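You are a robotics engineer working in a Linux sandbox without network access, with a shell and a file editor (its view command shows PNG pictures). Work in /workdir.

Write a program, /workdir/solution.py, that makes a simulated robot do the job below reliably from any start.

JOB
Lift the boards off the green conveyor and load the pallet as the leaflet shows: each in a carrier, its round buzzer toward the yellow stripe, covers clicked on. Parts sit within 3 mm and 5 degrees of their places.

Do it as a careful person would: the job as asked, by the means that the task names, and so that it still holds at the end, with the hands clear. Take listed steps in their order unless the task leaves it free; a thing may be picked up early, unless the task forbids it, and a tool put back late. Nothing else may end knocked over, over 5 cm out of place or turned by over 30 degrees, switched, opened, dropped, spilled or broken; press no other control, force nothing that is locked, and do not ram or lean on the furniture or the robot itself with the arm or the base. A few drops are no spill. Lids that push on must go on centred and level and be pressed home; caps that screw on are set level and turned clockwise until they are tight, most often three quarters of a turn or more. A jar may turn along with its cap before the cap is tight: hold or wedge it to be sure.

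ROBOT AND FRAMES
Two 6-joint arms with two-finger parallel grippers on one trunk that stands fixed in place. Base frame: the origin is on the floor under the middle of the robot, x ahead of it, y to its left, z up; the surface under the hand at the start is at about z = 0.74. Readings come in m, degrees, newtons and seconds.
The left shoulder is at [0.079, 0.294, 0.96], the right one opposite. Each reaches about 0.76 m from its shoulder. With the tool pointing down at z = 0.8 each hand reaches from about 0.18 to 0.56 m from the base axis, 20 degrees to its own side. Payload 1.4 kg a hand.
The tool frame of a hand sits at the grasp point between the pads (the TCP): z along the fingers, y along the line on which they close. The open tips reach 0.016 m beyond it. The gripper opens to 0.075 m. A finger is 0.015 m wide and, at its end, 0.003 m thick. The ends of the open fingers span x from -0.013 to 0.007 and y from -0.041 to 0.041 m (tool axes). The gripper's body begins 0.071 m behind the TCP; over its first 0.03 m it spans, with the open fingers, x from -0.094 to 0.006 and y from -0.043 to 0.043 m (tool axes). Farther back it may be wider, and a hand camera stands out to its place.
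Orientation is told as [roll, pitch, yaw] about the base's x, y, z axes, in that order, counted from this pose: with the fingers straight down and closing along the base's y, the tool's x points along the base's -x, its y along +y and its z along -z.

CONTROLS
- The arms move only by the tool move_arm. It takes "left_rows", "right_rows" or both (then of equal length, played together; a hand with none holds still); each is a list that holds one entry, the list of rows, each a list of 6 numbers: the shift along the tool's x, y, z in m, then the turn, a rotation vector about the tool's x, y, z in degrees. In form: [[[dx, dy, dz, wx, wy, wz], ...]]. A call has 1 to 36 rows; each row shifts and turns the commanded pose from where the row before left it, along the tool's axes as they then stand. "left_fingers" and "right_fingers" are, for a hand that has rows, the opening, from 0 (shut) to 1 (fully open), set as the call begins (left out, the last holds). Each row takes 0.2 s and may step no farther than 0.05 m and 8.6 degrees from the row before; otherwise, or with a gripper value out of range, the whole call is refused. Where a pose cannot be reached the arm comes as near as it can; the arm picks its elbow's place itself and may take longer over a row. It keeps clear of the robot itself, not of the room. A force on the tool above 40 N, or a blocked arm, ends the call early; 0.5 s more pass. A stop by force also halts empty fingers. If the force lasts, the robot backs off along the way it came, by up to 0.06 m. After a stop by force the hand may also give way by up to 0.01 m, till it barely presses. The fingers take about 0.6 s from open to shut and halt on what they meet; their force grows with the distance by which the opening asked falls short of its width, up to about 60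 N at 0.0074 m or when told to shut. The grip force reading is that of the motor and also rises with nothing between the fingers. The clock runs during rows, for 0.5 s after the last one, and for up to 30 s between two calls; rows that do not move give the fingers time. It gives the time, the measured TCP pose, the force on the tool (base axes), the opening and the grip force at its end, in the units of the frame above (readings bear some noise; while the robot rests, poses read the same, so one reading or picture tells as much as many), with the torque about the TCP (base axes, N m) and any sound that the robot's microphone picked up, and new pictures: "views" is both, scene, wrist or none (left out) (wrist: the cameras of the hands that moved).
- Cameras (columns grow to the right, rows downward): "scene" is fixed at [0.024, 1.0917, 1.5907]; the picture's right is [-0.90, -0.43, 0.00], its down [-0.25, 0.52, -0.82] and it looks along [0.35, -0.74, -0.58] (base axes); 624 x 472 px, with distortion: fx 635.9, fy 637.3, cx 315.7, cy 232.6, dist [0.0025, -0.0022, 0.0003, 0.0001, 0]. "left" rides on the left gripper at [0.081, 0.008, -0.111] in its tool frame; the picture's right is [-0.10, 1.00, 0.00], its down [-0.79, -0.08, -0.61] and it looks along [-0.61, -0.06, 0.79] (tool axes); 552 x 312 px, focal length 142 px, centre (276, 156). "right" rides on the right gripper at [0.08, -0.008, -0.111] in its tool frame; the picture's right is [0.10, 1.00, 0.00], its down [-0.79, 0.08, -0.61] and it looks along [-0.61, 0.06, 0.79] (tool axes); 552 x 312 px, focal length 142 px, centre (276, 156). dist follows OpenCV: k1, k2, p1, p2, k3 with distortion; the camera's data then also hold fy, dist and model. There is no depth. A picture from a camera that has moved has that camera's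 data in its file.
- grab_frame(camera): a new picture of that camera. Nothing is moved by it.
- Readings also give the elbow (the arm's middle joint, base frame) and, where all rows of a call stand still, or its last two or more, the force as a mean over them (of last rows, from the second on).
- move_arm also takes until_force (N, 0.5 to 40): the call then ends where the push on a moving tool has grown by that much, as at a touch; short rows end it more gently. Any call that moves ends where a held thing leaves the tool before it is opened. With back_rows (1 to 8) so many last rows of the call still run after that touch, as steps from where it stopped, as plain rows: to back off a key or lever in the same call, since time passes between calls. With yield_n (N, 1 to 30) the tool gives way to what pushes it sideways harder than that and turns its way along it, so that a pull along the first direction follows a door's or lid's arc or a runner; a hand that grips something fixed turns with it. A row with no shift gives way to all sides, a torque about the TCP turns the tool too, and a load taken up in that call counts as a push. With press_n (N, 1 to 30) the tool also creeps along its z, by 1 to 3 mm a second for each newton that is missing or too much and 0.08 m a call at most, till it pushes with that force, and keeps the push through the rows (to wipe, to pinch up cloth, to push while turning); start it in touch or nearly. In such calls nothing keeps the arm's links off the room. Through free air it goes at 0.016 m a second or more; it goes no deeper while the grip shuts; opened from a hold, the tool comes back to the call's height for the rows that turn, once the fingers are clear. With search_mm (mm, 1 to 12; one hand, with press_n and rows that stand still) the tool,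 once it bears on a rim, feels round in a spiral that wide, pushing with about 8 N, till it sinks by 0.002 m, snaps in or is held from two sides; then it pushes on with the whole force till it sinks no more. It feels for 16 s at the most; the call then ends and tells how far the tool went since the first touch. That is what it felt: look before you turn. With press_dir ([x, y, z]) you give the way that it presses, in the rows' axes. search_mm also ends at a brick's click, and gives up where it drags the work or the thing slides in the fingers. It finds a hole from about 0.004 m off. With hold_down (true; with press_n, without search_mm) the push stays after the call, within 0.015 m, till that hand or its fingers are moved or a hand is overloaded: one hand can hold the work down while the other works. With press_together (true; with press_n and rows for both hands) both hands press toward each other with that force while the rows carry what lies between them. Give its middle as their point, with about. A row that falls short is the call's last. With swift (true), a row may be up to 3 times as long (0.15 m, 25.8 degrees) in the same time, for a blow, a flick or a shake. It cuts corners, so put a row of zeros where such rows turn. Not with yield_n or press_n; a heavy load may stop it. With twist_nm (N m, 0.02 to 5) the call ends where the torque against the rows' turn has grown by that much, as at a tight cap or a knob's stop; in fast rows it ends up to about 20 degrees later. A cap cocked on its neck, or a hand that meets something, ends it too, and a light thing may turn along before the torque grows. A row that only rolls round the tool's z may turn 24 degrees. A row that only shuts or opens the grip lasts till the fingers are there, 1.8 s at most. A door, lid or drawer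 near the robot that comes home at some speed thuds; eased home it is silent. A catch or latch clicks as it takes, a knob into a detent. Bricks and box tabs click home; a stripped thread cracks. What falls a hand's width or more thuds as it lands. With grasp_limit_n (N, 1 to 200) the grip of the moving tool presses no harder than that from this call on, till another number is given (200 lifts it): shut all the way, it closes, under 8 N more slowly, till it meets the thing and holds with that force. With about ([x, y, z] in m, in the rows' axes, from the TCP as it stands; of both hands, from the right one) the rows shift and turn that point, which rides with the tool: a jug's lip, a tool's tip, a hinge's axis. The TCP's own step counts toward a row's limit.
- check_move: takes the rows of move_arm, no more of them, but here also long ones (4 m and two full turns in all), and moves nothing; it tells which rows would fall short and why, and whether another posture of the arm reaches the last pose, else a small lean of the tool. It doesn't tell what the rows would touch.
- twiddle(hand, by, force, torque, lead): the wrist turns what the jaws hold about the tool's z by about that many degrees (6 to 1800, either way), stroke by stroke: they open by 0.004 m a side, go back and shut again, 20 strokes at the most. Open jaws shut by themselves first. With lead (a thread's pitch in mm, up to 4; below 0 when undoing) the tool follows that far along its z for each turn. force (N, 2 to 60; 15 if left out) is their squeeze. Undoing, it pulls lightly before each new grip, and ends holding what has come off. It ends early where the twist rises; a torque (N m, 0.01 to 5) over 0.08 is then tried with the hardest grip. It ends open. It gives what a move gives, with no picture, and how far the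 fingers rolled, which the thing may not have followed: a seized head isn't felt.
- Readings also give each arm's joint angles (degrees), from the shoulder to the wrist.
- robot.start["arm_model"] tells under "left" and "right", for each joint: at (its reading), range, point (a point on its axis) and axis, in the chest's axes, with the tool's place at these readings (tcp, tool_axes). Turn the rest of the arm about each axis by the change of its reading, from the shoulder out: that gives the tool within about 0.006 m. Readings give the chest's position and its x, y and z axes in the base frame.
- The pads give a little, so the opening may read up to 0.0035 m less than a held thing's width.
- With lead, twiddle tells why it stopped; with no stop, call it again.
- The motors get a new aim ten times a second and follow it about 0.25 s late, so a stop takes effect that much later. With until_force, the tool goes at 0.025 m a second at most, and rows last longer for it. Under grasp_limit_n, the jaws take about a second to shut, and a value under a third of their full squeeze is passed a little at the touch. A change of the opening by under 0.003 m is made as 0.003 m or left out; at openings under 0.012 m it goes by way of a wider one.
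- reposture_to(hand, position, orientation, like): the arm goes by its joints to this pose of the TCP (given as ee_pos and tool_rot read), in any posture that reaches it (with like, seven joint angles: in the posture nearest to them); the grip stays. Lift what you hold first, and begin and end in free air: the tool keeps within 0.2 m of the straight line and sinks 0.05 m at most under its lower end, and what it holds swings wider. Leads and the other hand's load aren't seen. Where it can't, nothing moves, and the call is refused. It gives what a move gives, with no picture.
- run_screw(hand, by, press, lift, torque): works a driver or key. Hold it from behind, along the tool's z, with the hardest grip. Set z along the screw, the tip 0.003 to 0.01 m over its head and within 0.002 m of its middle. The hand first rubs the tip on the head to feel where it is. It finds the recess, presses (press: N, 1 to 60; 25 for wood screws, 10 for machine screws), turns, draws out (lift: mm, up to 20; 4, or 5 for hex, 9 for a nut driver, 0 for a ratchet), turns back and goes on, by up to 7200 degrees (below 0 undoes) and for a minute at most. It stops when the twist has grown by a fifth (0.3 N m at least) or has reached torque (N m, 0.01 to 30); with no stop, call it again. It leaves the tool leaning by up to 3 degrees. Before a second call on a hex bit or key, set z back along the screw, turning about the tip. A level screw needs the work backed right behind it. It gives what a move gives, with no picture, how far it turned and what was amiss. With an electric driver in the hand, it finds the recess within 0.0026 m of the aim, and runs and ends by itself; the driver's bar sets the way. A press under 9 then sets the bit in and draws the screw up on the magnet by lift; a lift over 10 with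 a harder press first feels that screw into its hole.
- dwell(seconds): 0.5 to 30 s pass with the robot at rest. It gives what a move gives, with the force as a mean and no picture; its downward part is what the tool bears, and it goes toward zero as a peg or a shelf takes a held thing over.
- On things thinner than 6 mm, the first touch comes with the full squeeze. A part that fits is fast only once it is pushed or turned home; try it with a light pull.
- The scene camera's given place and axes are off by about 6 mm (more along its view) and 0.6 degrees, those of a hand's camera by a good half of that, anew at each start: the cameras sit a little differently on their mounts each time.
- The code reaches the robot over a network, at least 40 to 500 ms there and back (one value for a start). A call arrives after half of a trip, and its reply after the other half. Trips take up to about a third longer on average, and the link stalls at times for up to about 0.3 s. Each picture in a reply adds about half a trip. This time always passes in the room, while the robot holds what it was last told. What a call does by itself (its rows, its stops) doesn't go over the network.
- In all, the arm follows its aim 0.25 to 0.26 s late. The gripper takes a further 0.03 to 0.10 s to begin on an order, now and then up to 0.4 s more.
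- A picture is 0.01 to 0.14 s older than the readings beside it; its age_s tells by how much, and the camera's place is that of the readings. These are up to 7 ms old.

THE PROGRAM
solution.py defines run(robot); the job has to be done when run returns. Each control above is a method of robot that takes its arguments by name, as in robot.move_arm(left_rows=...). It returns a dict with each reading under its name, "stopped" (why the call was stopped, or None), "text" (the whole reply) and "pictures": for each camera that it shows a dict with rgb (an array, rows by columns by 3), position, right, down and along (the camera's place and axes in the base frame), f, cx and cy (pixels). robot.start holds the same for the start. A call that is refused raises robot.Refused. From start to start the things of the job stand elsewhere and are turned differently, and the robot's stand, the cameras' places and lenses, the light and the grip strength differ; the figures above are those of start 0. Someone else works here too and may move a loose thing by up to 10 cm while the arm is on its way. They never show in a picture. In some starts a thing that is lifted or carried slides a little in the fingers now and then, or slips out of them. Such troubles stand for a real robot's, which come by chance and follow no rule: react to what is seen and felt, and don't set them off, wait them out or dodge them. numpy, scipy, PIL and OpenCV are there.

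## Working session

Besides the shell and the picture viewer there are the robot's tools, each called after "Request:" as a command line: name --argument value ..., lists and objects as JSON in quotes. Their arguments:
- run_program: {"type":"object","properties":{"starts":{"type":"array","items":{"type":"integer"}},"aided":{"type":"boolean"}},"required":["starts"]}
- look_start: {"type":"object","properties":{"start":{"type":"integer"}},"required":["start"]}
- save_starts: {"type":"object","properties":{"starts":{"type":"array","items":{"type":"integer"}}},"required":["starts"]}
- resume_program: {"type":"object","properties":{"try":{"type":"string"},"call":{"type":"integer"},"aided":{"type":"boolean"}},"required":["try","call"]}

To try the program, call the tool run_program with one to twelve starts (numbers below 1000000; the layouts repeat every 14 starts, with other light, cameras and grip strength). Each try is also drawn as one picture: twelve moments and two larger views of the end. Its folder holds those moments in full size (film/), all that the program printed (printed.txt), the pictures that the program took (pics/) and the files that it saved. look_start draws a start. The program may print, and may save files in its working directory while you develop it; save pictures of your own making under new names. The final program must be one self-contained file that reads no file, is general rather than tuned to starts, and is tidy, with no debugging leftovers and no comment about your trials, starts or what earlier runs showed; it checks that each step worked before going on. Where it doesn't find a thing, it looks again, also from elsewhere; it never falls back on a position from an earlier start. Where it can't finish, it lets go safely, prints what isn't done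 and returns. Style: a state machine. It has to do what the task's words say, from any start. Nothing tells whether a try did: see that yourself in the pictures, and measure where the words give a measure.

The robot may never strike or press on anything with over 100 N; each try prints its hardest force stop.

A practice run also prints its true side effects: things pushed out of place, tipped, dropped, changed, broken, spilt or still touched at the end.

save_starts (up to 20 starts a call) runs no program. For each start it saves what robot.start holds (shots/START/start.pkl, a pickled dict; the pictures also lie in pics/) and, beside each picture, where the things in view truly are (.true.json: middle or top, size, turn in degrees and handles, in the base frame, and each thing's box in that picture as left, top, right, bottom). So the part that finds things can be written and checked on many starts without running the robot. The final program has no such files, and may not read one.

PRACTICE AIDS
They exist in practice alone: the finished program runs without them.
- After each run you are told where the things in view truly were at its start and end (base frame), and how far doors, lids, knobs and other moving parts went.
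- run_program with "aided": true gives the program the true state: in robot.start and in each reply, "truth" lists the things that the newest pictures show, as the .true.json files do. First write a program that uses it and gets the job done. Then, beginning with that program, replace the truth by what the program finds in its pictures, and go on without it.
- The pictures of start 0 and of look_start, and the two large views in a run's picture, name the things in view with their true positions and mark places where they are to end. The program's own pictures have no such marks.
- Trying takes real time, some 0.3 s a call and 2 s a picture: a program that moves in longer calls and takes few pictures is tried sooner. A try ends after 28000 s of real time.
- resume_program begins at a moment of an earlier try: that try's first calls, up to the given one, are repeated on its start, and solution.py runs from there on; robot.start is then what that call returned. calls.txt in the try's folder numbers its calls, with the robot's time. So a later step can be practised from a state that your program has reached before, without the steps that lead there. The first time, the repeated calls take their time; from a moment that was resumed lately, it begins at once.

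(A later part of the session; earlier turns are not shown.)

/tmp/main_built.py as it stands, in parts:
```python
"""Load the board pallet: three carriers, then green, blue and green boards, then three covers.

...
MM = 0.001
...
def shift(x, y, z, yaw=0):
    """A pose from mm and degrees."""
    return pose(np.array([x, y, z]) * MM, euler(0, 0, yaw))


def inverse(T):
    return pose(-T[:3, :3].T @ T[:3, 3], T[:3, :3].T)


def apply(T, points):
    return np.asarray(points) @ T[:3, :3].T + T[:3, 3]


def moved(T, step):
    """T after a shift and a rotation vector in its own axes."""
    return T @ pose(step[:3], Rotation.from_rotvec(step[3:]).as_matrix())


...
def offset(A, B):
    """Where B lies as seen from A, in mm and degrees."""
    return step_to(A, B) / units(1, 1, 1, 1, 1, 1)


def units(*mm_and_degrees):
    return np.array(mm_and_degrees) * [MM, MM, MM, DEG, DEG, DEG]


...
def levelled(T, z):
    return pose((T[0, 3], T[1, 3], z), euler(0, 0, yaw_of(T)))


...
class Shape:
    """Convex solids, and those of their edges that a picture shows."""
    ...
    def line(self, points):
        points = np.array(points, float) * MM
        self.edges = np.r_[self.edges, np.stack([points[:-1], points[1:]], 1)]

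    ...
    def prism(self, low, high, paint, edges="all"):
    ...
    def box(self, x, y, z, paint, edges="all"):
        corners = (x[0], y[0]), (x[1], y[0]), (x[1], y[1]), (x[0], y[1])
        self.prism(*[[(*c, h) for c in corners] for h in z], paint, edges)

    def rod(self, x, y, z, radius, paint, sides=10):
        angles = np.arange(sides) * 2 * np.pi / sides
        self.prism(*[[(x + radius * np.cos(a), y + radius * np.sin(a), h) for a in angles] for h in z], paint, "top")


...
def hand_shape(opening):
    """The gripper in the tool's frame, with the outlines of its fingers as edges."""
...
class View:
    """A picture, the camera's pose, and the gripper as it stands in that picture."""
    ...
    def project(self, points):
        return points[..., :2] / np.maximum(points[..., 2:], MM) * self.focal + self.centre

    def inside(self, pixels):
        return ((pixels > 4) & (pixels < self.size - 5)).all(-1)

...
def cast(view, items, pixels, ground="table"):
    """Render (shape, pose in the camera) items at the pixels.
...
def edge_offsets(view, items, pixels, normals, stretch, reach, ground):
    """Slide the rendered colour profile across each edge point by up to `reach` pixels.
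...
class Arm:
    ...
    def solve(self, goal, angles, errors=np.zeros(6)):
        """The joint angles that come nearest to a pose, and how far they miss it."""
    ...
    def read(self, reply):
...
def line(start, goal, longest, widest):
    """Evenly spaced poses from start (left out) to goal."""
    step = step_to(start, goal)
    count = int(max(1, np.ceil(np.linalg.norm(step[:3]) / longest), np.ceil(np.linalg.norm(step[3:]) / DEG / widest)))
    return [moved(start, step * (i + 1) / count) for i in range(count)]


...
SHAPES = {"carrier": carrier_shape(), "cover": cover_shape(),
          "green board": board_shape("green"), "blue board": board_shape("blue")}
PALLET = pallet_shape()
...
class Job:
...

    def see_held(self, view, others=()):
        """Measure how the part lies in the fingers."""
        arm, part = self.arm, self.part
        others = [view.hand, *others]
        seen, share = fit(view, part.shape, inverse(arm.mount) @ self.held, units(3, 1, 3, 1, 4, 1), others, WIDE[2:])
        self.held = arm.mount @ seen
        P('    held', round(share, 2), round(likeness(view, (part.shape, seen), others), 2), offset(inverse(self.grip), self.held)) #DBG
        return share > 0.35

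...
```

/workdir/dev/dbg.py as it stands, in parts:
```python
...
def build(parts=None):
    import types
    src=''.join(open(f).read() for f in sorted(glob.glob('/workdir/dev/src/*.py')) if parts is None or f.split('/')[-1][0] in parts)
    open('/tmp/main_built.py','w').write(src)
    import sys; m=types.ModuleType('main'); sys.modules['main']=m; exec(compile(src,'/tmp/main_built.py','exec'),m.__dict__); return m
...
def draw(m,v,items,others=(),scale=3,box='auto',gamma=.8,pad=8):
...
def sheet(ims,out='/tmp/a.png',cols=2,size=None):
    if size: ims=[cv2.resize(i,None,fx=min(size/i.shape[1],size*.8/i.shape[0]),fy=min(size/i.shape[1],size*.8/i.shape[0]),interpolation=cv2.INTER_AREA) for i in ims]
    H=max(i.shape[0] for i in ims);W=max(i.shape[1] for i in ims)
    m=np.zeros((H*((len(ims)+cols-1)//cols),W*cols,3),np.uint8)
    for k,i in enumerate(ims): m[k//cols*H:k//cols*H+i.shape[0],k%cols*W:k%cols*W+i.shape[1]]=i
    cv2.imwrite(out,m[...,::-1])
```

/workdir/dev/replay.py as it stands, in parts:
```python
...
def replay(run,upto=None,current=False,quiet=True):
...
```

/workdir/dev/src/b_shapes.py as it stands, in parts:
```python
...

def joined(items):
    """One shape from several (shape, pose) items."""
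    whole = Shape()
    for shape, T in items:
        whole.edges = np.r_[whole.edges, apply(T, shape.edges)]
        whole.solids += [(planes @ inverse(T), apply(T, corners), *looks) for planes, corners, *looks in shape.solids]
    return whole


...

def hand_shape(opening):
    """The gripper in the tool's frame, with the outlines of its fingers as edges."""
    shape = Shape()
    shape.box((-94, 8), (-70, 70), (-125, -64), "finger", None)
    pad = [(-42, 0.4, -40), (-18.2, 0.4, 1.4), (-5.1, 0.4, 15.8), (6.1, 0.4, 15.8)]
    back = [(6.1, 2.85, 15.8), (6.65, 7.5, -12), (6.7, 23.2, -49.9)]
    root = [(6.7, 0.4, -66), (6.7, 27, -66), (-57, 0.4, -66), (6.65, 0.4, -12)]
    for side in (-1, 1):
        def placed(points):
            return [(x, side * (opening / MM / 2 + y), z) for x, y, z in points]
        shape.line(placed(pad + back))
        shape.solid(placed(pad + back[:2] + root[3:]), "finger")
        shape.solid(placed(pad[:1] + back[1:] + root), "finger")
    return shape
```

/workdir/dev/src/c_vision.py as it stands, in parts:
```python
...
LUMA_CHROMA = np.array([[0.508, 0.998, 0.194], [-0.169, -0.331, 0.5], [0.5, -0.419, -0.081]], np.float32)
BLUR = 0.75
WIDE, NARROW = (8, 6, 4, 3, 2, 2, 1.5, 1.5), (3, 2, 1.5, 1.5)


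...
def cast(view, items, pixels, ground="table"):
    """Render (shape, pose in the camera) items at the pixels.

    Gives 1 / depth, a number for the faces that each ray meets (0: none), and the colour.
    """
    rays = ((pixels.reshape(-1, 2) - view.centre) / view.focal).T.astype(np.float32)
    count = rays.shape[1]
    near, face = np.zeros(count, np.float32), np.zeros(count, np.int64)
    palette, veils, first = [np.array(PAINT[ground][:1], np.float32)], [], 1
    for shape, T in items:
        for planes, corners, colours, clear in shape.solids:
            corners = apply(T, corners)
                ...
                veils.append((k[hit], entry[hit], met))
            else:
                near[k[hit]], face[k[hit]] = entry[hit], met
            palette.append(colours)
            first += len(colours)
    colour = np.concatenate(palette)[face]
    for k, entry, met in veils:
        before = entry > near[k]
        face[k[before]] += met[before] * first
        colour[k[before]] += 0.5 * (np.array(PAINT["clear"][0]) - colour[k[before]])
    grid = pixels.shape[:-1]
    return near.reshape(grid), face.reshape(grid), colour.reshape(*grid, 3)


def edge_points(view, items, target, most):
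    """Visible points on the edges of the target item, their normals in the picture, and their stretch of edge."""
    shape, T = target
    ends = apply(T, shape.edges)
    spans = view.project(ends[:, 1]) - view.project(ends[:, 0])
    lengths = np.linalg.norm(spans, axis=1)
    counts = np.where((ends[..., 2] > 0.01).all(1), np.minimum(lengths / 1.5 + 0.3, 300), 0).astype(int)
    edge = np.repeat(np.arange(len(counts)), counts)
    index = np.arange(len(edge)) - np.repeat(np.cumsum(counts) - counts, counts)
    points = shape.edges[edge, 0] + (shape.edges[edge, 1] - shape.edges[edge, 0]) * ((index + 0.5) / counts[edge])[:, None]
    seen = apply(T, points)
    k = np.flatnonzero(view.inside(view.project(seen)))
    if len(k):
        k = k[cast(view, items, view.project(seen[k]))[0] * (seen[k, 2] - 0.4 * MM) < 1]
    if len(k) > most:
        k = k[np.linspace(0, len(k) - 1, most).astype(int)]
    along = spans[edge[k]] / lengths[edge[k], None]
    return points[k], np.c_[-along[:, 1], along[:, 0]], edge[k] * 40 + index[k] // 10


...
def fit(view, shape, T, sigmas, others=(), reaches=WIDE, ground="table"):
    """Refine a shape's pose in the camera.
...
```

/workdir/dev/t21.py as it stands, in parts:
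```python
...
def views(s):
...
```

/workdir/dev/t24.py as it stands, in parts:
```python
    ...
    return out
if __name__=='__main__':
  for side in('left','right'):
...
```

View /tmp/a.png

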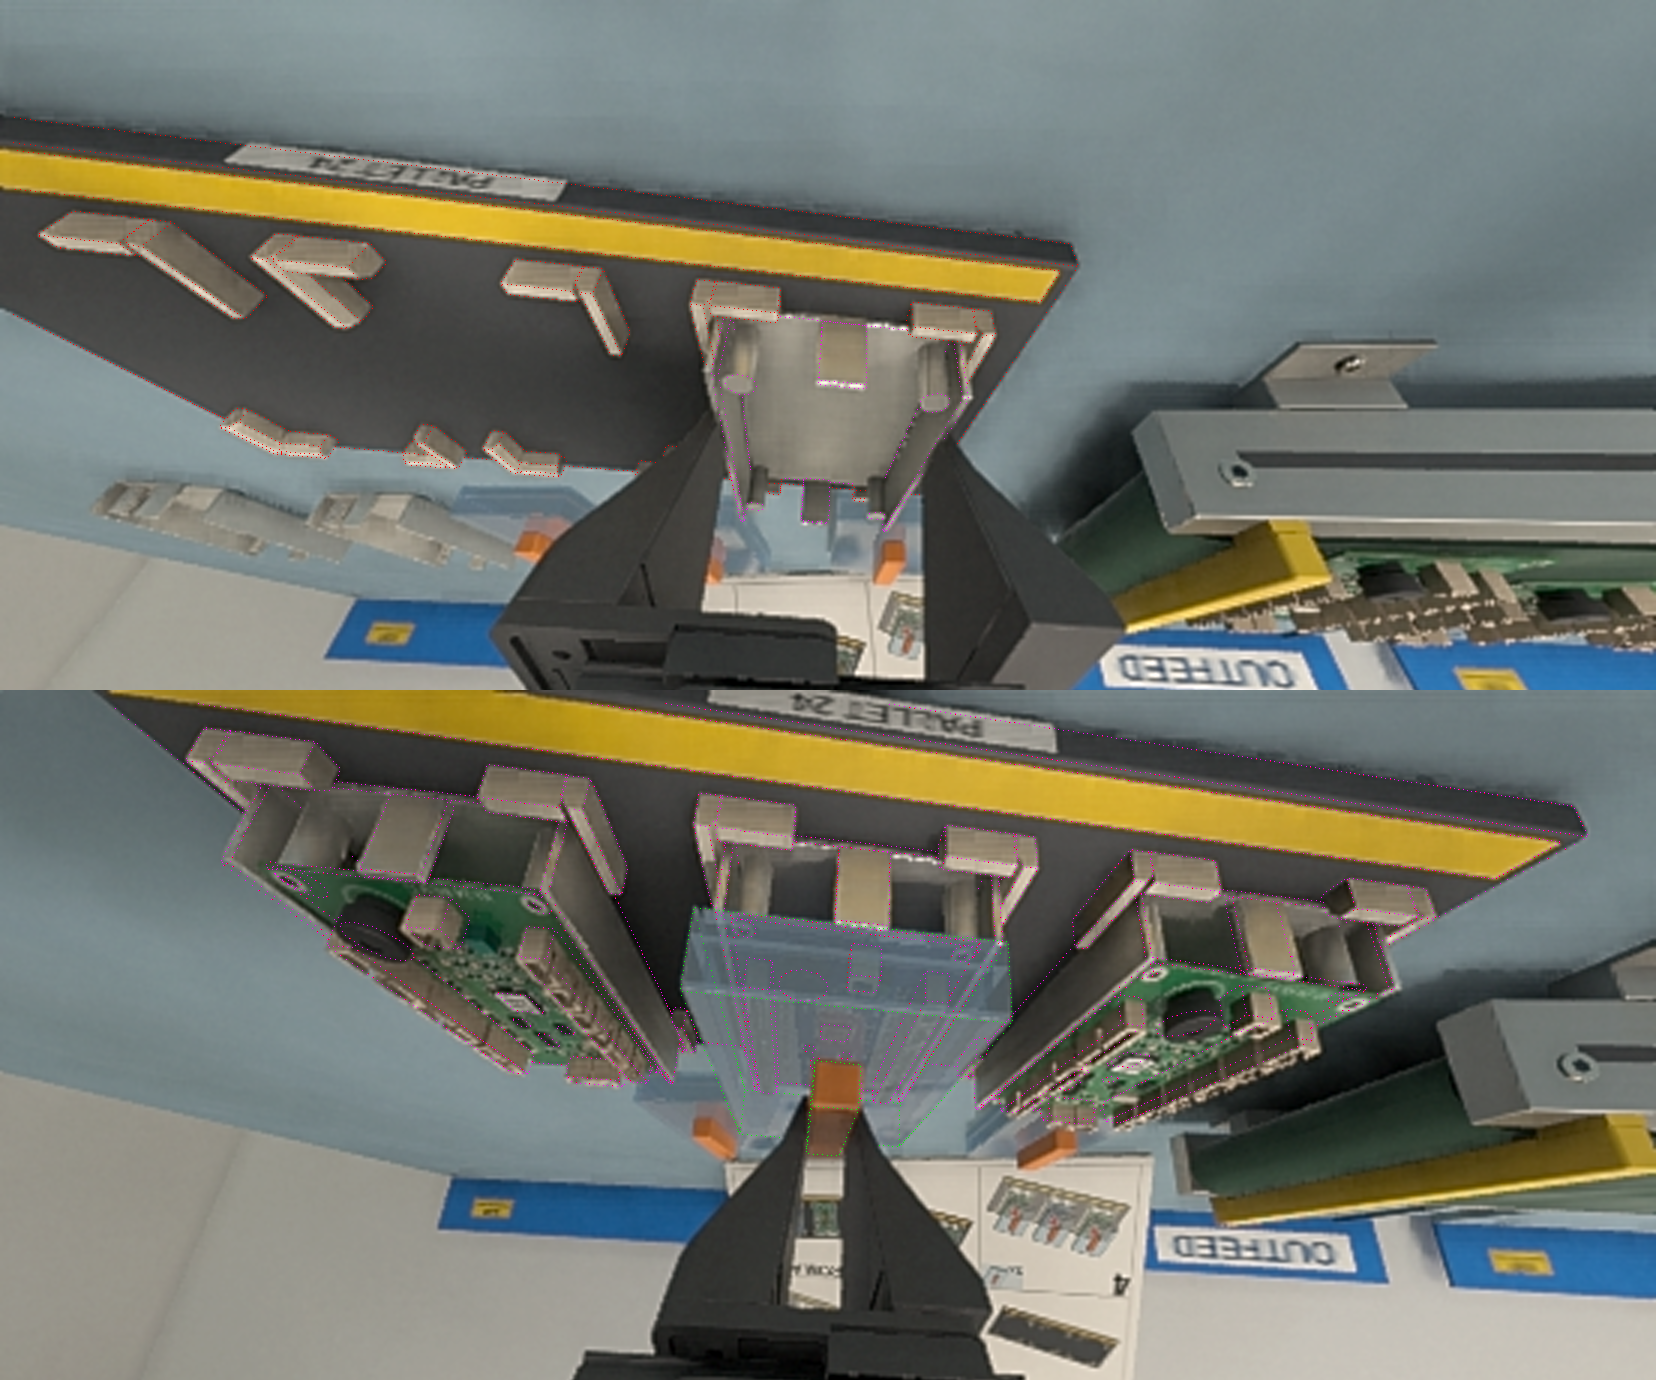

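```bash
cd /workdir/dev; cat > collect.py <<'E'
from replay import *
import sys
for run in sys.argv[1:]:
    m,job,fits=replay(run); views={}
    for f in fits:
        v=f['view']; d=views.setdefault(f['call'],dict(run=run,call=f['call'],rgb=v.rgb.clip(0,255).astype(np.float16),focal=v.focal,centre=v.centre,camera=f['camera'],mount=f['mount'],side=f['side'],truth=f['truth'],fits=[]))
        d['opening']=2*abs(v.hand[0].edges[0,0,1])-.0008
        d['fits'].append({k:f[k] for k in('name','T0','T','q','by','ground')})
    import re
    txt=open(f'/workdir/runs/{run}/dev.txt').read()
    done=[int(x) for x in re.findall(r'\[(\d+)\]   CHECK ',txt)]
    places=[(p.name,p.slot,p.place) for p in job.parts if p.place is not None]
    for d in views.values(): d['load']=[p for p,c in zip(places,done) if c<=d['call']]
    pickle.dump(list(views.values()),open(f'/tmp/views_{run}.pkl','wb')); print(run,len(views))
E
(python collect.py 016_start0 016_start3 & python collect.py 016_start4 016_start12; wait)
cat > ba.py <<'E'
from dbg import *
import sys
m=build('abc'); MM=m.MM; C=m.CORNERS
def pallet(p):
    s=m.Shape()
    s.box((-p['px0'],p['px1']),(-p['py'],p['py']),(p['pz0'],13),'plate')
    s.box((p['sx0'],p['sx1']),(-p['sy'],p['sy']),(12,p['sz']),'yellow','top')
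    prof=[(0,13),(0,p['gz1']),(p['gu'],p['gz2']),(p['gt'],p['gz2']),(p['gt'],13)]
    for y0 in(-p['pitch'],0,p['pitch']):
        for a,b in C:
            s.prism(*[[(p['slotx']+a*x,y0+b*(p['gy']+u),z) for u,z in prof] for x in(p['gx0'],p['gx1'])],'guide')
            s.prism(*[[(p['slotx']+a*(p['gx']+u),y0+b*y,z) for u,z in prof] for y in(p['gy0'],p['gy1'])],'guide')
    return s
def carrier(p):
    s=m.Shape()
    s.box((-p['cx'],p['cx']),(-p['cyi'],p['cyi']),(0,p['cf']),'metal',None)
    for b in(-1,1):
        s.line([(b*p['cx'],-p['cyi'],p['cf']),(b*p['cx'],p['cyi'],p['cf'])]); s.line([(b*p['cx'],-p['cyi'],0),(b*p['cx'],p['cyi'],0)])
        x,y,z=p['cx'],p['cyi'],p['cy']
        s.box((-x,x),(b*y,b*z),(0,p['ch']),'metal','top')
        s.line([(-x,b*z,p['ch']),(-x,b*z,0),(x,b*z,0),(x,b*z,p['ch'])])
        for a in(-1,1): s.line([(a*x,b*y,p['cf']),(a*x,b*y,p['ch'])])
        s.box((b*p['tx0'],b*p['tx1']),(-p['ty'],p['ty']),(p['cf'],p['th']),'metal')
    for a,b in C: s.rod(a*p['ox'],b*p['oy'],(p['cf'],p['oh']),p['or'],'metal')
    return s
def board(p,colour):
    s=m.Shape(); z=3.1
    s.box((-p['bx'],p['bx']),(-p['by'],p['by']),(p['bz0'],z),colour)
    for a,b in C:
        s.rod(a*p['hx'],b*p['hy'],(2,z+.1),p['hr'],'white',8); s.rod(a*p['hx'],b*p['hy'],(2,z+.2),p['hr2'],'black',5)
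    s.rod(p['zx'],p['zy'],(z,p['zh']),p['zr'],'black')
    for k in 'ABCD': s.box((p[k+'x0'],p[k+'x1']),(p[k+'y0'],p[k+'y1']),(z,p[k+'h']),'plug')
    s.box((-9,3),(-6.9,5.1),(z,5),'black',None)
    s.box((p['Ex0'],p['Ex1']),(p['Ey0'],p['Ey1']),(4,p['Eh']),'white','top')
    for k,a,b in(('F',2.3,2.3),('G',2.3,2.3),('H',4.8,2)): s.box((p[k+'x']-a,p[k+'x']+a),(p[k+'y']-b,p[k+'y']+b),(z,4.5),'black','top')
    return s
def cover(p):
    s=m.Shape()
    s.box((-p['vx'],p['vx']),(-p['vy'],p['vy']),(0,p['vh']),'clear')
    s.box((-p['wx'],p['wx']),(-p['wy'],p['wy']),(p['wz0'],p['wz1']),'orange')
    return s
P0=dict(px0=67.8,px1=67.8,py=160,pz0=4.1,sx0=-66.2,sx1=-56.6,sy=156.3,sz=13.2,gz1=19.2,gu=2.1,gz2=22.3,gt=5.4,pitch=104.55,slotx=4.45,gy=34.8,gx0=34.1,gx1=56.4,gx=51.1,gy0=17.9,gy1=35.3,
 cx=50,cyi=32.2,cy=34,cf=2,ch=26,tx0=48.2,tx1=50,ty=6.4,th=24.5,ox=42,oy=27.6,oh=22.3,**{'or':4.4},
 bx=47,by=31,bz0=1.5,hx=44.1,hy=28,hr=3,hr2=1.4,zx=-37,zy=-12.4,zh=12.65,zr=6.6,Ax0=-33.6,Ax1=38.4,Ay0=-28.3,Ay1=-21.4,Ah=12.3,Bx0=-36.2,Bx1=38.2,By0=20.5,By1=27.4,Bh=12.3,
 Cx0=-43.25,Cx1=-37.1,Cy0=-.9,Cy1=6.9,Ch=12.3,Dx0=37.7,Dx1=44.1,Dy0=-5.9,Dy1=15.25,Dh=12.3,Ex0=-7.85,Ex1=1.85,Ey0=-5.7,Ey1=4,Eh=5.1,Fx=10.8,Fy=-9.1,Gx=13.4,Gy=5,Hx=22.3,Hy=-6,
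 vx=53,vy=36.7,vh=21.5,wx=26.3,wy=6.4,wz0=21.5,wz1=35.3,seat_carrier=13,seat_board=34.5,seat_cover=31.8)
SIG=dict(py=.02,px0=.1,seat_carrier=.02,seat_board=.2,seat_cover=.2,cx=.05,cy=.05,ch=.1,bx=.1,by=.1,vx=.1,vy=.15)
def shapes(p): return {'pallet':pallet(p),'carrier':carrier(p),'green board':board(p,'green'),'blue board':board(p,'blue'),'cover':cover(p)}
def points(view,items,target,most):
    shape,T=target; ends=m.apply(T,shape.edges); spans=view.project(ends[:,1])-view.project(ends[:,0]); L=np.linalg.norm(spans,axis=1)
    counts=np.where((ends[...,2]>.01).all(1),np.minimum(L/1.5+.3,300),0).astype(int)
    e=np.repeat(np.arange(len(counts)),counts); idx=np.arange(len(e))-np.repeat(np.cumsum(counts)-counts,counts); t=((idx+.5)/counts[e])[:,None]
    pts=shape.edges[e,0]*(1-t)+shape.edges[e,1]*t; seen=m.apply(T,pts); k=np.flatnonzero(view.inside(view.project(seen)))
    if len(k):
        near,face,_=m.cast(view,items,view.project(seen[k])); ok=near*(seen[k,2]-.4*MM)<1
        veils=[it for it in items if it[0] is not shape and it[0].solids[0][3]]
        if veils: ok&=m.cast(view,veils,view.project(seen[k]))[1]==0
        k=k[ok]
    if len(k)>most: k=k[np.linspace(0,len(k)-1,most).astype(int)]
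    al=spans[e[k]]/L[e[k],None]
    return pts[k],np.c_[-al[:,1],al[:,0]],e[k]*40+idx[k]//10,e[k],t[k]
def mkview(d):
    v=m.View.__new__(m.View); v.rgb=d['rgb'].astype(np.float32); v.focal=d['focal']; v.centre=d['centre']; v.size=np.array(v.rgb.shape[1::-1]); v.camera=d['camera']; v.hand=(m.hand_shape(d['opening']),m.inverse(d['mount'])); return v
def step(args):
    d,p,dE,reach=args; S=shapes(p); v=mkview(d); keys=list(p); n=len(keys)
    Tp=d['Tp']; bodies=[]
    if Tp is not None:
        bodies.append(('pallet',Tp,'pal',None))
        for i,(name,place) in enumerate(d['parts']):
            bodies.append((name,Tp@m.levelled(place,p['seat_'+name.split()[-1]]*MM),'free' if (d['run'],name,i) in BAD else 'on',i))
    if d['free']: bodies.append((d['free'][0],d['free'][1],'held',None))
    items=[(S[b[0]],b[1]) for b in bodies]+[v.hand]
    nv=12+3*len(d['parts']); A=np.zeros((n+nv,n+nv)); g=np.zeros(n+nv); stats=[]
    for (name,T,role,i),it in zip(bodies,items):
        if role=='free': continue
        pts,nr,st,e,t=points(v,items,it,700)
        if len(pts)<20: continue
        seen=m.apply(T,pts); off,w,poss=m.edge_offsets(v,items,v.project(seen),nr,st,reach,d['ground'])
        sl=nr*v.focal/seen[:,2:]; sl=np.c_[sl,-(sl*seen[:,:2]).sum(1)/seen[:,2]]@T[:3,:3]
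        J=np.zeros((len(pts),n+nv)); D=dE[name]
        J[:,:n]=np.einsum('kic,ic->ik',D[:,e,0]*(1-t)+D[:,e,1]*t,sl)
        J6=np.c_[sl,np.cross(pts,sl)]
        if role=='held': J[:,n+6:n+12]=J6
        else:
            L=m.inverse(Tp)@T; s2=sl@L[:3,:3].T; J[:,n:n+6]=np.c_[s2,np.cross(m.apply(L,pts),s2)]
            if role=='on': J[:,n+12+3*i:n+15+3*i]=J6[:,[0,1,5]]; J[:,keys.index('seat_'+name.split()[-1])]=sl[:,2]*MM
        w=w/(1+(off/(.35*reach))**2)**2
        A+=J.T@(J*w[:,None]); g+=J.T@(w*off); stats.append((name,(w*(np.abs(off)<.5)).sum()/(poss.sum()+5),np.sqrt((w*off**2).sum()/(w.sum()+1e-9))))
    sig=np.r_[m.units(5,5,5,2,2,2),m.units(5,5,5,2,2,2),np.tile([1*MM,1*MM,m.DEG],len(d['parts']))]
    B=np.linalg.inv(A[n:,n:]+np.diag(1/sig**2))
    return A[:n,:n]-A[:n,n:]@B@A[n:,:n],g[:n]-A[:n,n:]@B@g[n:],B@g[n:],B@A[n:,:n],stats
BAD={('016_start4','blue board',4),('016_start4','cover',6),('016_start12','green board',5)}
def load(runs):
    out=[]
    for run in runs:
        last=None
        for d in pickle.load(open(f'/tmp/views_{run}.pkl','rb')):
            F={f['by'] if f['name']!='pallet' else 'pallet':f for f in d['fits']}
            if run=='016_start3' and d['call']>33: break
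            if run=='016_start12' and d['call']>225: break
            d['Tp']=F['pallet']['T']@m.shift(0,0,-1) if 'pallet' in F and F['pallet']['q']>.4 else None
            d['parts']=[(n,pl) for n,s,pl in d['load']] if d['Tp'] is not None else []
            f=F.get('see_held') or (F.get('spot') if len(d['fits'])==1 else None); d['ground']='table'
            d['free']=None
            if f and f['q']>.45 and f['name']!='pallet':
                d['free']=[f['name'],f['T']@m.shift(0,0,-1.5 if 'board' in f['name'] else 0)]
                if d['Tp'] is None and 'board' in f['name']: d['ground']='belt'
            if d['Tp'] is None and not d['free']: continue
            if last is not None and np.abs(m.offset(last,d['camera'])).max()<12: continue
            last=d['camera']; out.append(d)
    return out
if __name__=='__main__':
    from multiprocessing import Pool
    data=load(sys.argv[1:]); print(len(data)); p=dict(P0); keys=list(p)
    sig=np.array([SIG.get(k,.7) for k in keys])
    with Pool(2) as pool:
      for it,reach in enumerate((3,2,2,2,1.5,1.5,1.5,1.5)):
        S=shapes(p); dE={k:[] for k in S}
        for k in keys:
            S2=shapes({**p,k:p[k]+.01})
            for nme in S: dE[nme].append((S2[nme].edges-S[nme].edges)/.01)
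        dE={k:np.array(x) for k,x in dE.items()}
        R=pool.map(step,[(d,p,dE,reach) for d in data])
        x=np.array([p[k]-P0[k] for k in keys]); sc=.1
        dx=np.linalg.solve(sum(r[0] for r in R)*sc+np.diag(1/sig**2),sum(r[1] for r in R)*sc-x/sig**2)*(it>0)
        for k,dv in zip(keys,dx): p[k]+=dv
        for d,r in zip(data,R):
            u=r[2]-r[3]@dx
            if d['Tp'] is not None: d['Tp']=m.moved(d['Tp'],u[:6])
            if d['free']: d['free'][1]=m.moved(d['free'][1],u[6:12])
            d['parts']=[(n,m.moved(pl,[*u[12+3*i:14+3*i],0,0,0,u[14+3*i]])) for i,(n,pl) in enumerate(d['parts'])]
        print(it,round(np.abs(dx).max(),2),{k:np.mean([s[1:] for r in R for s in r[4] if s[0]==k],0) for k in S},flush=True)
    print({k:round(float(x),2) for k,x in p.items()}); pickle.dump((p,data),open('/tmp/ba.pkl','wb'))
E
OMP_NUM_THREADS=1 OPENBLAS_NUM_THREADS=1 timeout 550 python ba.py 016_start0 016_start3 016_start4 016_start12
```

```text
016_start0 115
Not done: the carrier in the left slot.
Not done: the carrier in the middle slot.
Not done: the carrier in the right slot.
Not done: the green board in the right slot.
Not done: the blue board in the middle slot.
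Not done: the green board in the left slot.
Not done: the cover in the middle slot.
Not done: the cover in the left slot.
Not done: the cover in the right slot.
016_start3 112
016_start4 135
Not done: the cover in the middle slot.
Not done: the cover in the left slot.
Not done: the cover in the right slot.
016_start12 112
186
0 0.0 {'pallet': array([0.78, 0.23]), 'carrier': array([0.46, 0.42]), 'green board': array([0.38, 0.45]), 'blue board': array([0.52, 0.35]), 'cover': array([0.53, 0.38])}
1 0.39 {'pallet': array([0.77, 0.18]), 'carrier': array([0.52, 0.29]), 'green board': array([0.43, 0.32]), 'blue board': array([0.53, 0.28]), 'cover': array([0.53, 0.29])}
2 0.22 {'pallet': array([0.78, 0.18]), 'carrier': array([0.57, 0.26]), 'green board': array([0.46, 0.3 ]), 'blue board': array([0.56, 0.26]), 'cover': array([0.58, 0.27])}
3 0.14 {'pallet': array([0.78, 0.18]), 'carrier': array([0.59, 0.25]), 'green board': array([0.48, 0.29]), 'blue board': array([0.56, 0.26]), 'cover': array([0.61, 0.25])}
4 0.08 {'pallet': array([0.73, 0.16]), 'carrier': array([0.56, 0.21]), 'green board': array([0.45, 0.24]), 'blue board': array([0.51, 0.22]), 'cover': array([0.57, 0.21])}
5 0.06 {'pallet': array([0.73, 0.16]), 'carrier': array([0.56, 0.21]), 'green board': array([0.45, 0.24]), 'blue board': array([0.52, 0.22]), 'cover': array([0.57, 0.21])}
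6 0.05 {'pallet': array([0.73, 0.16]), 'carrier': array([0.57, 0.2 ]), 'green board': array([0.45, 0.24]), 'blue board': array([0.52, 0.22]), 'cover': array([0.58, 0.21])}
7 0.05 {'pallet': array([0.73, 0.16]), 'carrier': array([0.57, 0.2 ]), 'green board': array([0.45, 0.24]), 'blue board': array([0.52, 0.22]), 'cover': array([0.58, 0.21])}
{'px0': 67.78, 'px1': 67.5, 'py': 160.0, 'pz0': 3.64, 'sx0': -66.28, 'sx1': -56.8, 'sy': 156.17, 'sz': 13.46, 'gz1': 18.98, 'gu': 1.94, 'gz2': 22.16, 'gt': 5.27, 'pitch': 104.57, 'slotx': 4.25, 'gy': 34.95, 'gx0': 33.99, 'gx1': 56.34, 'gx': 51.12, 'gy0': 17.88, 'gy1': 35.15, 'cx': 49.99, 'cyi': 32.55, 'cy': 34.06, 'cf': 2.24, 'ch': 25.91, 'tx0': 48.66, 'tx1': 50.35, 'ty': 6.56, 'th': 24.8, 'ox': 42.28, 'oy': 27.43, 'oh': 22.54, 'or': 4.37, 'bx': 46.98, 'by': 30.93, 'bz0': 1.91, 'hx': 43.91, 'hy': 27.75, 'hr': 2.93, 'hr2': 1.59, 'zx': -37.14, 'zy': -12.21, 'zh': 12.89, 'zr': 6.53, 'Ax0': -33.3, 'Ax1': 38.4, 'Ay0': -28.36, 'Ay1': -21.65, 'Ah': 11.76, 'Bx0': -36.11, 'Bx1': 37.98, 'By0': 20.2, 'By1': 27.18, 'Bh': 12.42, 'Cx0': -43.08, 'Cx1': -37.17, 'Cy0': -0.94, 'Cy1': 6.85, 'Ch': 12.76, 'Dx0': 37.68, 'Dx1': 44.04, 'Dy0': -5.7, 'Dy1': 15.02, 'Dh': 12.09, 'Ex0': -7.98, 'Ex1': 1.92, 'Ey0': -5.61, 'Ey1': 4.05, 'Eh': 5.04, 'Fx': 10.85, 'Fy': -8.95, 'Gx': 13.39, 'Gy': 5.07, 'Hx': 22.28, 'Hy': -5.52, 'vx': 52.99, 'vy': 36.82, 'vh': 20.61, 'wx': 26.96, 'wy': 6.67, 'wz0': 21.72, 'wz1': 35.7, 'seat_carrier': 13.0, 'seat_board': 34.37, 'seat_cover': 31.85}
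```

```bash
cd /workdir/dev; python - <<'E'
from ba import *
p,data=pickle.load(open('/tmp/ba.pkl','rb')); S=shapes(p); ims=[]
def pick(name,run,k): return [d for d in data if d['free'] and name in d['free'][0] and d['run']==run][k]
for d in (pick('cover','016_start0',2),pick('cover','016_start12',-1),pick('cover','016_start0',-1),pick('green','016_start0',4)):
    v=mkview(d); print(d['call']); it=(S[d['free'][0]],d['free'][1])
    lo,hi=np.percentile(v.rgb[60:200,200:350],(2,99)); v.rgb=(v.rgb-lo)/(hi-lo)*255
    ims.append(draw(m,v,[it],[v.hand],7,gamma=1))
sheet(ims)
E
```

```text
187
212
259
113
```

View /tmp/a.png

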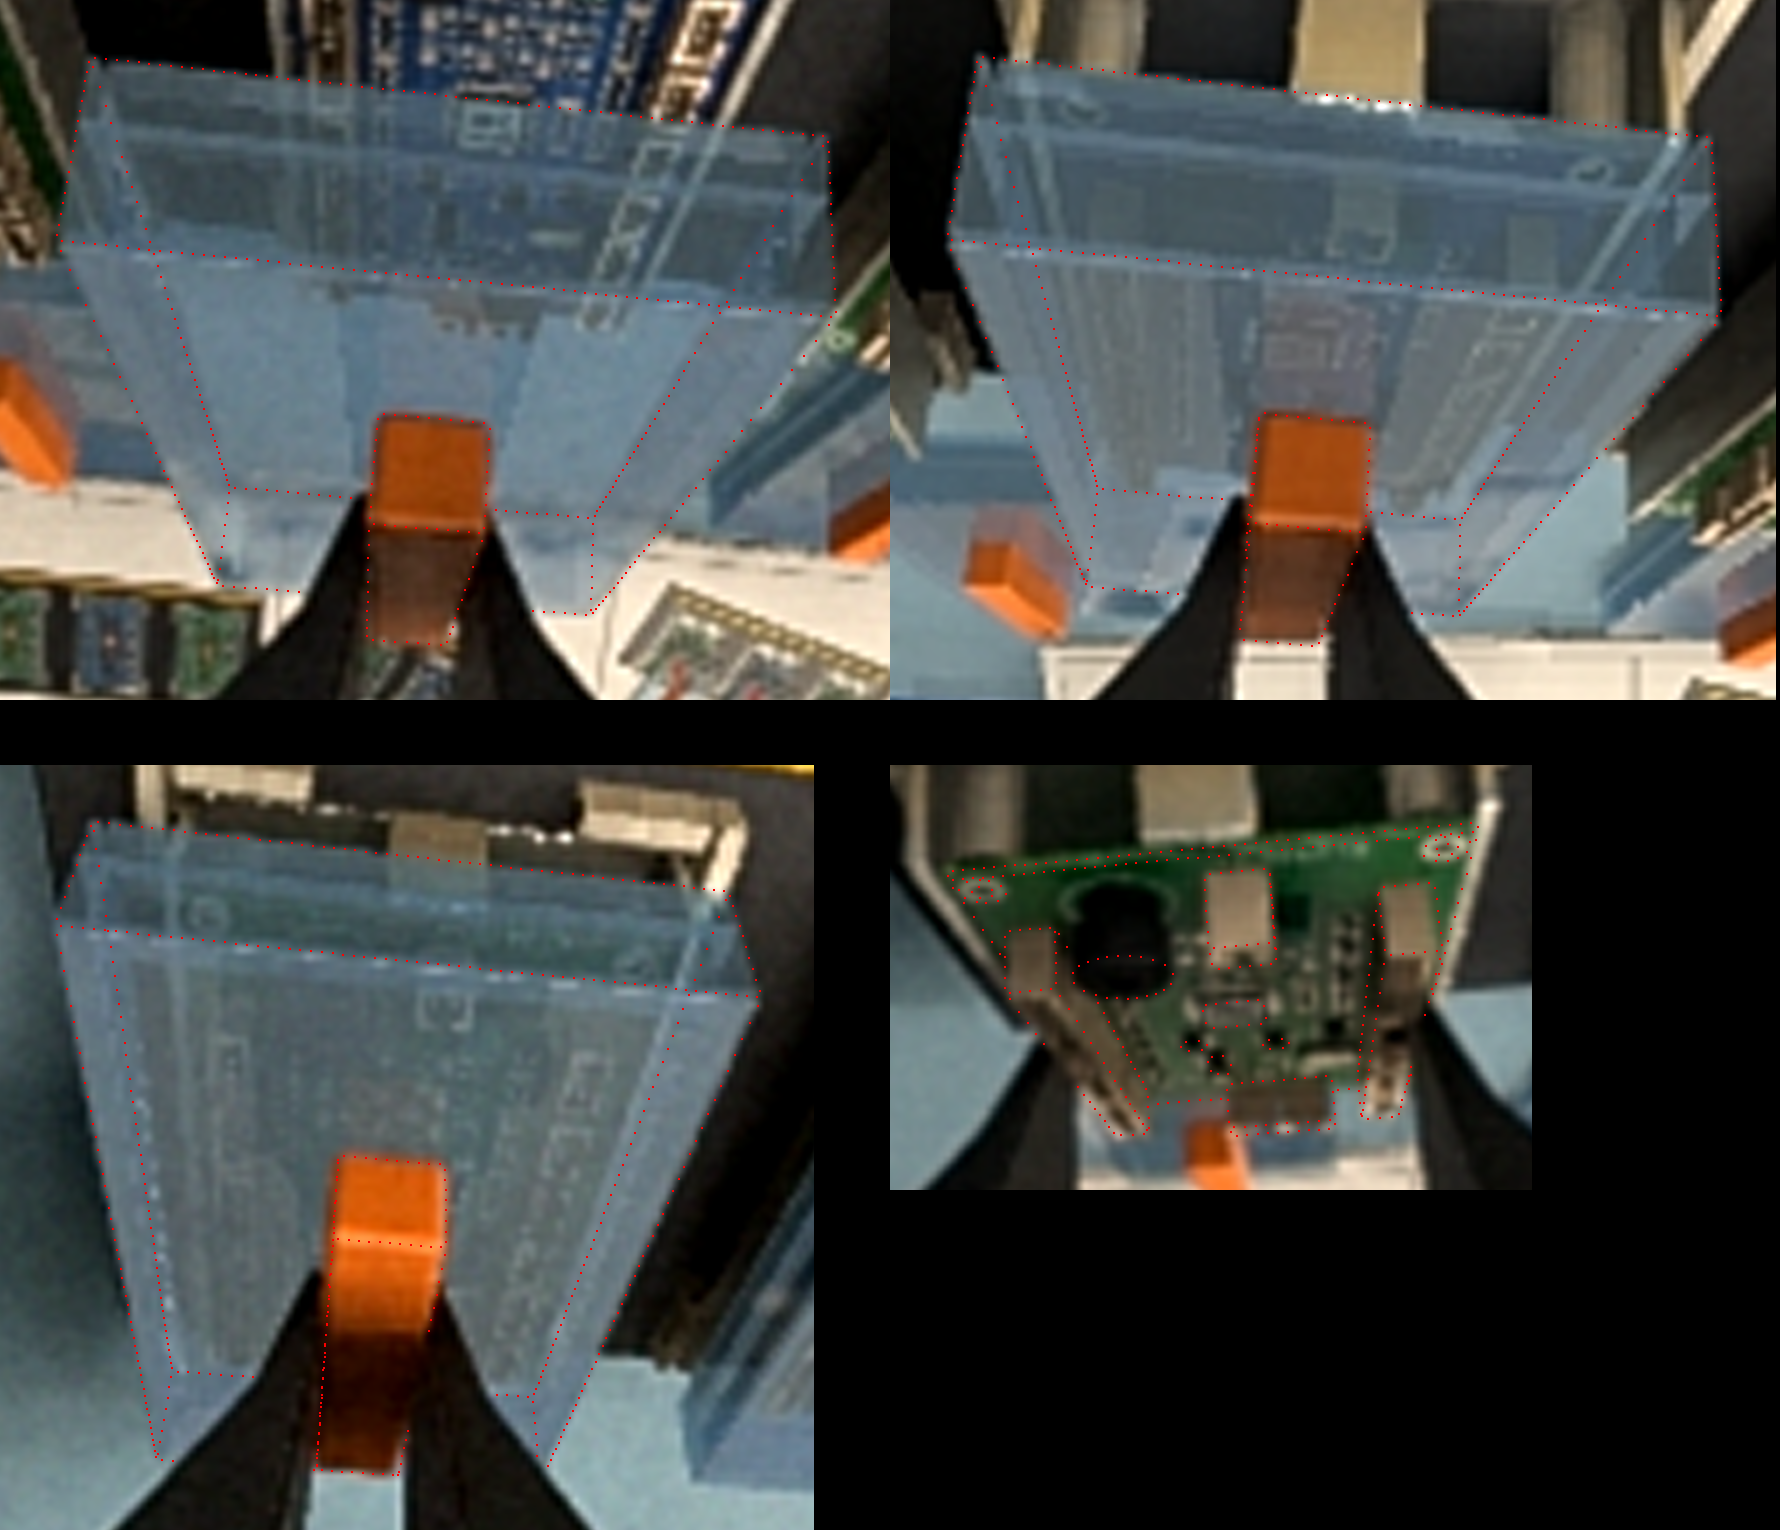

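```bash
cd /workdir/dev; grep -h plan ../runs/016_start{0,4,12}/dev.txt | sed 's/  */ /g; s/(\[.*//' | cut -c1-100; python - <<'E'
s=open('src/b_shapes.py').read()
a=s.index('def joined'); b=s.index('def hand_shape')
s=s[:a]+'''def joined(items, traced):
    """One shape from several (shape, pose) items, with the edges of the `traced` shapes."""
    whole = Shape()
    for shape, T in items:
        whole.solids += [(planes @ inverse(T), apply(T, corners), *looks) for planes, corners, *looks in shape.solids]
        if shape in traced:
            whole.edges = np.r_[whole.edges, apply(T, shape.edges)]
    return whole


CORNERS = ((-1, -1), (-1, 1), (1, -1), (1, 1))
SLOT_X, SLOT_PITCH = 4.25, 104.55


def pallet_shape():
    shape = Shape()
    shape.box((-67.8, 67.5), (-160, 160), (3.6, 13), "plate")
    shape.box((-66.3, -56.8), (-156.2, 156.2), (12, 13.45), "yellow", "top")
    profile = [(0, 13), (0, 19), (1.95, 22.15), (5.25, 22.15), (5.25, 13)]
    for y0 in (-SLOT_PITCH, 0, SLOT_PITCH):
        for a, b in CORNERS:
            shape.prism(*[[(SLOT_X + a * x, y0 + b * (34.95 + u), z) for u, z in profile] for x in (34, 56.35)], "guide")
            shape.prism(*[[(SLOT_X + a * (51.1 + u), y0 + b * y, z) for u, z in profile] for y in (17.9, 35.15)], "guide")
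    return shape


def carrier_shape():
    shape = Shape()
    x, inner, outer, floor, top = 50, 32.55, 34.05, 2.25, 25.9
    shape.box((-x, x), (-inner, inner), (0, floor), "metal", None)
    for b in (-1, 1):
        shape.box((-x, x), (b * inner, b * outer), (0, top), "metal", "top")
        shape.box((b * 48.65, b * 50.35), (-6.55, 6.55), (floor, 24.8), "metal")
        shape.line([(-x, b * outer, top), (-x, b * outer, 0), (x, b * outer, 0), (x, b * outer, top)])
        shape.line([(b * x, -inner, top), (b * x, -inner, floor), (b * x, inner, floor), (b * x, inner, top)])
        shape.line([(b * x, -inner, 0), (b * x, inner, 0)])
    for a, b in CORNERS:
        shape.rod(a * 42.3, b * 27.45, (floor, 22.55), 4.35, "metal")
    return shape


def board_shape(colour):
    shape = Shape()
    face = 3.1
    shape.box((-47, 47), (-30.95, 30.95), (1.9, face), colour)
    for a, b in CORNERS:
        shape.rod(a * 43.9, b * 27.75, (2, 3.2), 2.95, "white", 8)
        shape.rod(a * 43.9, b * 27.75, (2, 3.3), 1.6, "black", 5)
    shape.rod(-37.15, -12.2, (face, 12.9), 6.55, "black")
    for x, y, top in (((-33.3, 38.4), (-28.35, -21.65), 11.75), ((-36.1, 38), (20.2, 27.2), 12.4),
                      ((-43.1, -37.15), (-0.95, 6.85), 12.75), ((37.7, 44.05), (-5.7, 15), 12.1)):
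        shape.box(x, y, (face, top), "plug")
    shape.box((-9, 3), (-6.9, 5.1), (face, 5), "black", None)
    shape.box((-8, 1.9), (-5.6, 4.05), (4, 5.05), "white", "top")
    for x, y, a, b in ((10.85, -8.95, 2.3, 2.3), (13.4, 5.05, 2.3, 2.3), (22.3, -5.5, 4.8, 2)):
        shape.box((x - a, x + a), (y - b, y + b), (face, 4.5), "black", "top")
    return shape


def cover_shape():
    shape = Shape()
    shape.box((-53, 53), (-36.8, 36.8), (0, 20.6), "clear")
    shape.box((-26.95, 26.95), (-6.65, 6.65), (21.7, 35.7), "orange")
    return shape


'''+s[b:]
open('src/b_shapes.py','w').write(s)
s=open('src/c_vision.py').read()
s=s.replace("Gives 1 / depth, a number for the faces that each ray meets (0: none), and the colour.","Gives 1 / depth, a number for the faces that each ray meets (0: none, from VEILED on: through\n    clear plastic), and the colour.")
s=s.replace("met[before] * first","met[before] * VEILED").replace("BLUR = 0.75\n","BLUR = 0.75\nVEILED = 10000\n")
s=s.replace("        k = k[cast(view, items, view.project(seen[k]))[0] * (seen[k, 2] - 0.4 * MM) < 1]\n",
"""        near, face, _ = cast(view, items, view.project(seen[k]))
        k = k[(near * (seen[k, 2] - 0.4 * MM) < 1) & ((face < VEILED) | shape.solids[0][3])]
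""")
open('src/c_vision.py','w').write(s)
E
cat > t30.py <<'E'
from ba import *
p,data=pickle.load(open('/tmp/ba.pkl','rb'))
m=build('abcde'); S=m.SHAPES; SEAT=dict(carrier=13,board=34.4,cover=31.85)
def comp(parts): return m.joined([(m.PALLET,np.eye(4))]+[(S[n],pl) for n,pl in parts],(m.PALLET,S['carrier']))
for run in sys.argv[1:]:
  for d in pickle.load(open(f'/tmp/views_{run}.pkl','rb')):
    F={f['by'] if f['name']!='pallet' else 'pallet':f for f in d['fits']}
    if 'check' not in F: continue
    v=mkview(d); f=F['check']; parts=[(n,m.levelled(pl,SEAT[n.split()[-1]]*MM)) for n,s,pl in d['load']]
    Tp,q=m.fit(v,comp(parts),F['pallet']['T']@m.shift(0,0,-1),m.units(5,5,3,.6,.6,2),[v.hand],m.WIDE[2:])
    name,pl=parts[-1]; base=m.shift(m.SLOT_X,d['load'][-1][1]*m.SLOT_PITCH,SEAT[name.split()[-1]]); s=''
    if name!='carrier':
        i=[k for k,x in enumerate(d['load']) if x[0]=='carrier' and x[1]==d['load'][-1][1]][0]
        Tc,qc=m.fit(v,S['carrier'],Tp@parts[i][1],m.units(.7,.7,.05,.02,.02,.5),[v.hand,(comp(parts[:i]+parts[i+1:]),Tp)],m.NARROW)
        s=f'carrier {m.offset(Tp@base,Tc)[[0,1,5]]} {qc:.2f}'; base=m.levelled(m.inverse(Tp)@Tc,base[2,3])
    T,q2=m.fit(v,S[name],Tp@base,m.units(3,3,3,4,4,2),[v.hand,(comp(parts[:-1]),Tp)],m.WIDE[2:])
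    print(run[4:],d['call'],name[:7],d['load'][-1][1],f'{q:.2f} {q2:.2f}',m.offset(Tp@base,T),s)
E
python t30.py 016_start0 016_start4 016_start12
```

```text
[21] plan right {'left': inf, 'right': 18} [ 430.15 -291.6 739.03 -0.19 0.02 8.07] 
[44] plan right {'left': inf, 'right': 6} [ 555.1 -256.96 739.1 -0.09 0.1 5.42] 
[73] plan right {'left': inf, 'right': 6} [ 392.41 -463.86 740.58 -0.09 -0.01 -10.51] 
[97] plan left {'left': 36, 'right': inf} [513.72 377.73 798.17 0.05 -0.09 2.74] 
[122] plan left {'left': np.float64(17.10634353470448), 'right': inf} [520.93 482.21 799.65 0.28 -0.
[149] plan left {'left': 6, 'right': inf} [514.43 298.65 798.26 -0.11 0.18 1.49] 
[176] plan right {'left': np.float64(41.90996095161171), 'right': 38} [606.23 -2.16 739.78 0.01 -0.0
[209] plan left {'left': 28, 'right': inf} [599.77 117.29 739.43 -0.07 0.06 -8.25] 
[242] plan right {'left': inf, 'right': 20} [ 601.32 -148.35 740.1 0.02 -0.05 1.19] 
[21] plan right {'left': inf, 'right': 12} [ 534.41 -244.61 739.49 -0.11 0.05 -4.32] 
[50] plan right {'left': inf, 'right': 6} [ 535.26 -350.86 739.96 -0.05 0.09 -1.76] 
[56] plan right {'left': inf, 'right': 6} [ 470.29 -383.02 739.24 -0.02 0.1 -2.05] 
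[81] plan right {'left': inf, 'right': 6} [ 432.94 -467.2 740.71 -0.11 0.02 -4.5 ] 
[107] plan left {'left': 28, 'right': inf} [520.11 372.53 797.75 0.09 0.22 8.19] 
[142] plan left {'left': 12, 'right': inf} [519.97 499.63 798.55 0.2 -0.03 -15.9 ] 
[169] plan left {'left': 6, 'right': inf} [509.11 287.05 797.87 -0.04 0.18 -1.61] 
[200] plan right {'left': 42, 'right': 34} [600.41 -18.07 739.76 -0. 0.03 -2.83] 
[242] plan left {'left': 28, 'right': inf} [590.98 88.24 739.02 -0.02 0.14 9.37] 
[287] plan right {'left': inf, 'right': 16} [ 568.58 -120.03 740.13 -0. -0.03 6.19] 
[21] plan right {'left': inf, 'right': 24} [ 421.22 -302.82 739.04 -0.07 0.02 21.39] 
[44] plan right {'left': inf, 'right': 16} [ 598.09 -231.66 739.34 -0.05 0.03 1.52] 
[68] plan right {'left': inf, 'right': 14} [ 593.28 -376.77 739.67 0.01 0. -9.95] 
[92] plan left {'left': 26, 'right': inf} [529.85 372.39 797.46 0.06 0.08 7.14] 
[139] plan left {'left': 10, 'right': inf} [521.37 471.02 797.59 0.22 0.16 -7.82] 
[164] plan left {'left': 6, 'right': inf} [506.81 286.51 796.91 -0.03 0.28 -1.34] 
[191] plan right {'left': np.float64(48.711913304618776), 'right': 38} [610.73 -19.51 739.55 0.06 0.
start0 42 carrier 1 0.89 0.85 [ 0.93  0.61  0.05  0.09 -0.83 -0.15] 
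start0 71 carrier 0 0.87 0.87 [ 0.91  0.2   0.25 -0.26 -0.71  0.1 ] 
start0 94 carrier -1 0.84 0.89 [ 0.22  0.36  0.1   0.92 -0.77  0.35] 
start0 120 green b -1 0.83 0.63 [ 0.73 -0.98 -0.89 -0.3  -0.01  0.01] carrier [0.47 0.12 0.55] 0.76
start0 147 blue bo 0 0.84 0.74 [-1.34 -0.57 -0.03 -0.33  0.16  0.35] carrier [0.74 0.29 0.08] 0.84
start0 174 green b 1 0.88 0.69 [-1.25 -0.3  -0.36 -1.32  0.6  -0.08] carrier [ 0.46  0.49 -0.21] 0.86
start0 206 cover 0 0.83 0.82 [ 0.13 -0.9   0.53  0.27 -0.61  0.18] carrier [0.95 0.04 0.18] 0.67
start0 240 cover 1 0.89 0.82 [-0.47 -0.16  0.28 -0.52 -0.72 -0.18] carrier [ 1.46  0.54 -0.19] 0.63
start0 269 cover -1 0.87 0.82 [-0.32 -0.78  0.65 -1.19 -0.67  0.12] carrier [0.54 0.04 0.17] 0.63
start4 48 carrier 1 0.87 0.82 [ 1.43  0.12  0.56 -0.19 -1.05  0.14] 
start4 79 carrier 0 0.85 0.84 [ 0.26 -0.41  0.71 -0.67 -1.09  0.38] 
start4 104 carrier -1 0.81 0.81 [ 0.93  0.26  0.91 -0.77 -0.98  0.03] 
start4 140 green b -1 0.73 0.30 [-0.2   0.17 -0.29 -0.13 -1.04  0.13] carrier [-0.17  0.41  0.32] 0.81
start4 167 blue bo 0 0.83 0.74 [ 0.09  1.79  0.32  1.71 -0.3  -0.56] carrier [ 0.01 -0.03  0.25] 0.87
start4 198 green b 1 0.86 0.51 [-2.42  0.14 -0.41 -0.4   2.63 -0.  ] carrier [1.04 0.04 0.07] 0.86
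start4 239 cover 0 0.80 0.80 [ 0.17  0.45  2.55 -1.07 -0.8  -0.69] carrier [0.73 0.23 0.37] 0.68
start4 285 cover 1 0.09 0.30 [ 0.34  0.99  0.67 -0.89 -0.34 -0.29] carrier [ 0.98 -0.42  0.17] 0.13
start4 314 cover -1 0.83 0.84 [ 0.09 -1.28  1.4  -1.81 -1.12  0.21] carrier [0.43 0.33 0.04] 0.63
start12 42 carrier 1 0.83 0.84 [ 0.53 -0.59  0.09 -0.33 -0.59 -0.23] 
start12 66 carrier 0 0.87 0.87 [ 0.2   0.07  0.15  0.1  -0.57  0.53] 
start12 89 carrier -1 0.83 0.85 [ 0.64 -0.08  0.02  0.26 -0.59  0.7 ] 
start12 137 green b -1 0.84 0.69 [ 0.34 -0.33 -0.89  0.16 -0.06  0.44] carrier [ 0.85 -0.12  0.68] 0.85
start12 162 blue bo 0 0.84 0.73 [ 0.69 -0.89 -0.11  0.03  0.07 -0.42] carrier [ 0.2  -0.56  0.04] 0.85
start12 189 green b 1 0.46 0.17 [ 1.29 -0.71  0.24 -0.17 -0.31  2.53] carrier [ 0.4  -0.62 -0.35] 0.10
```

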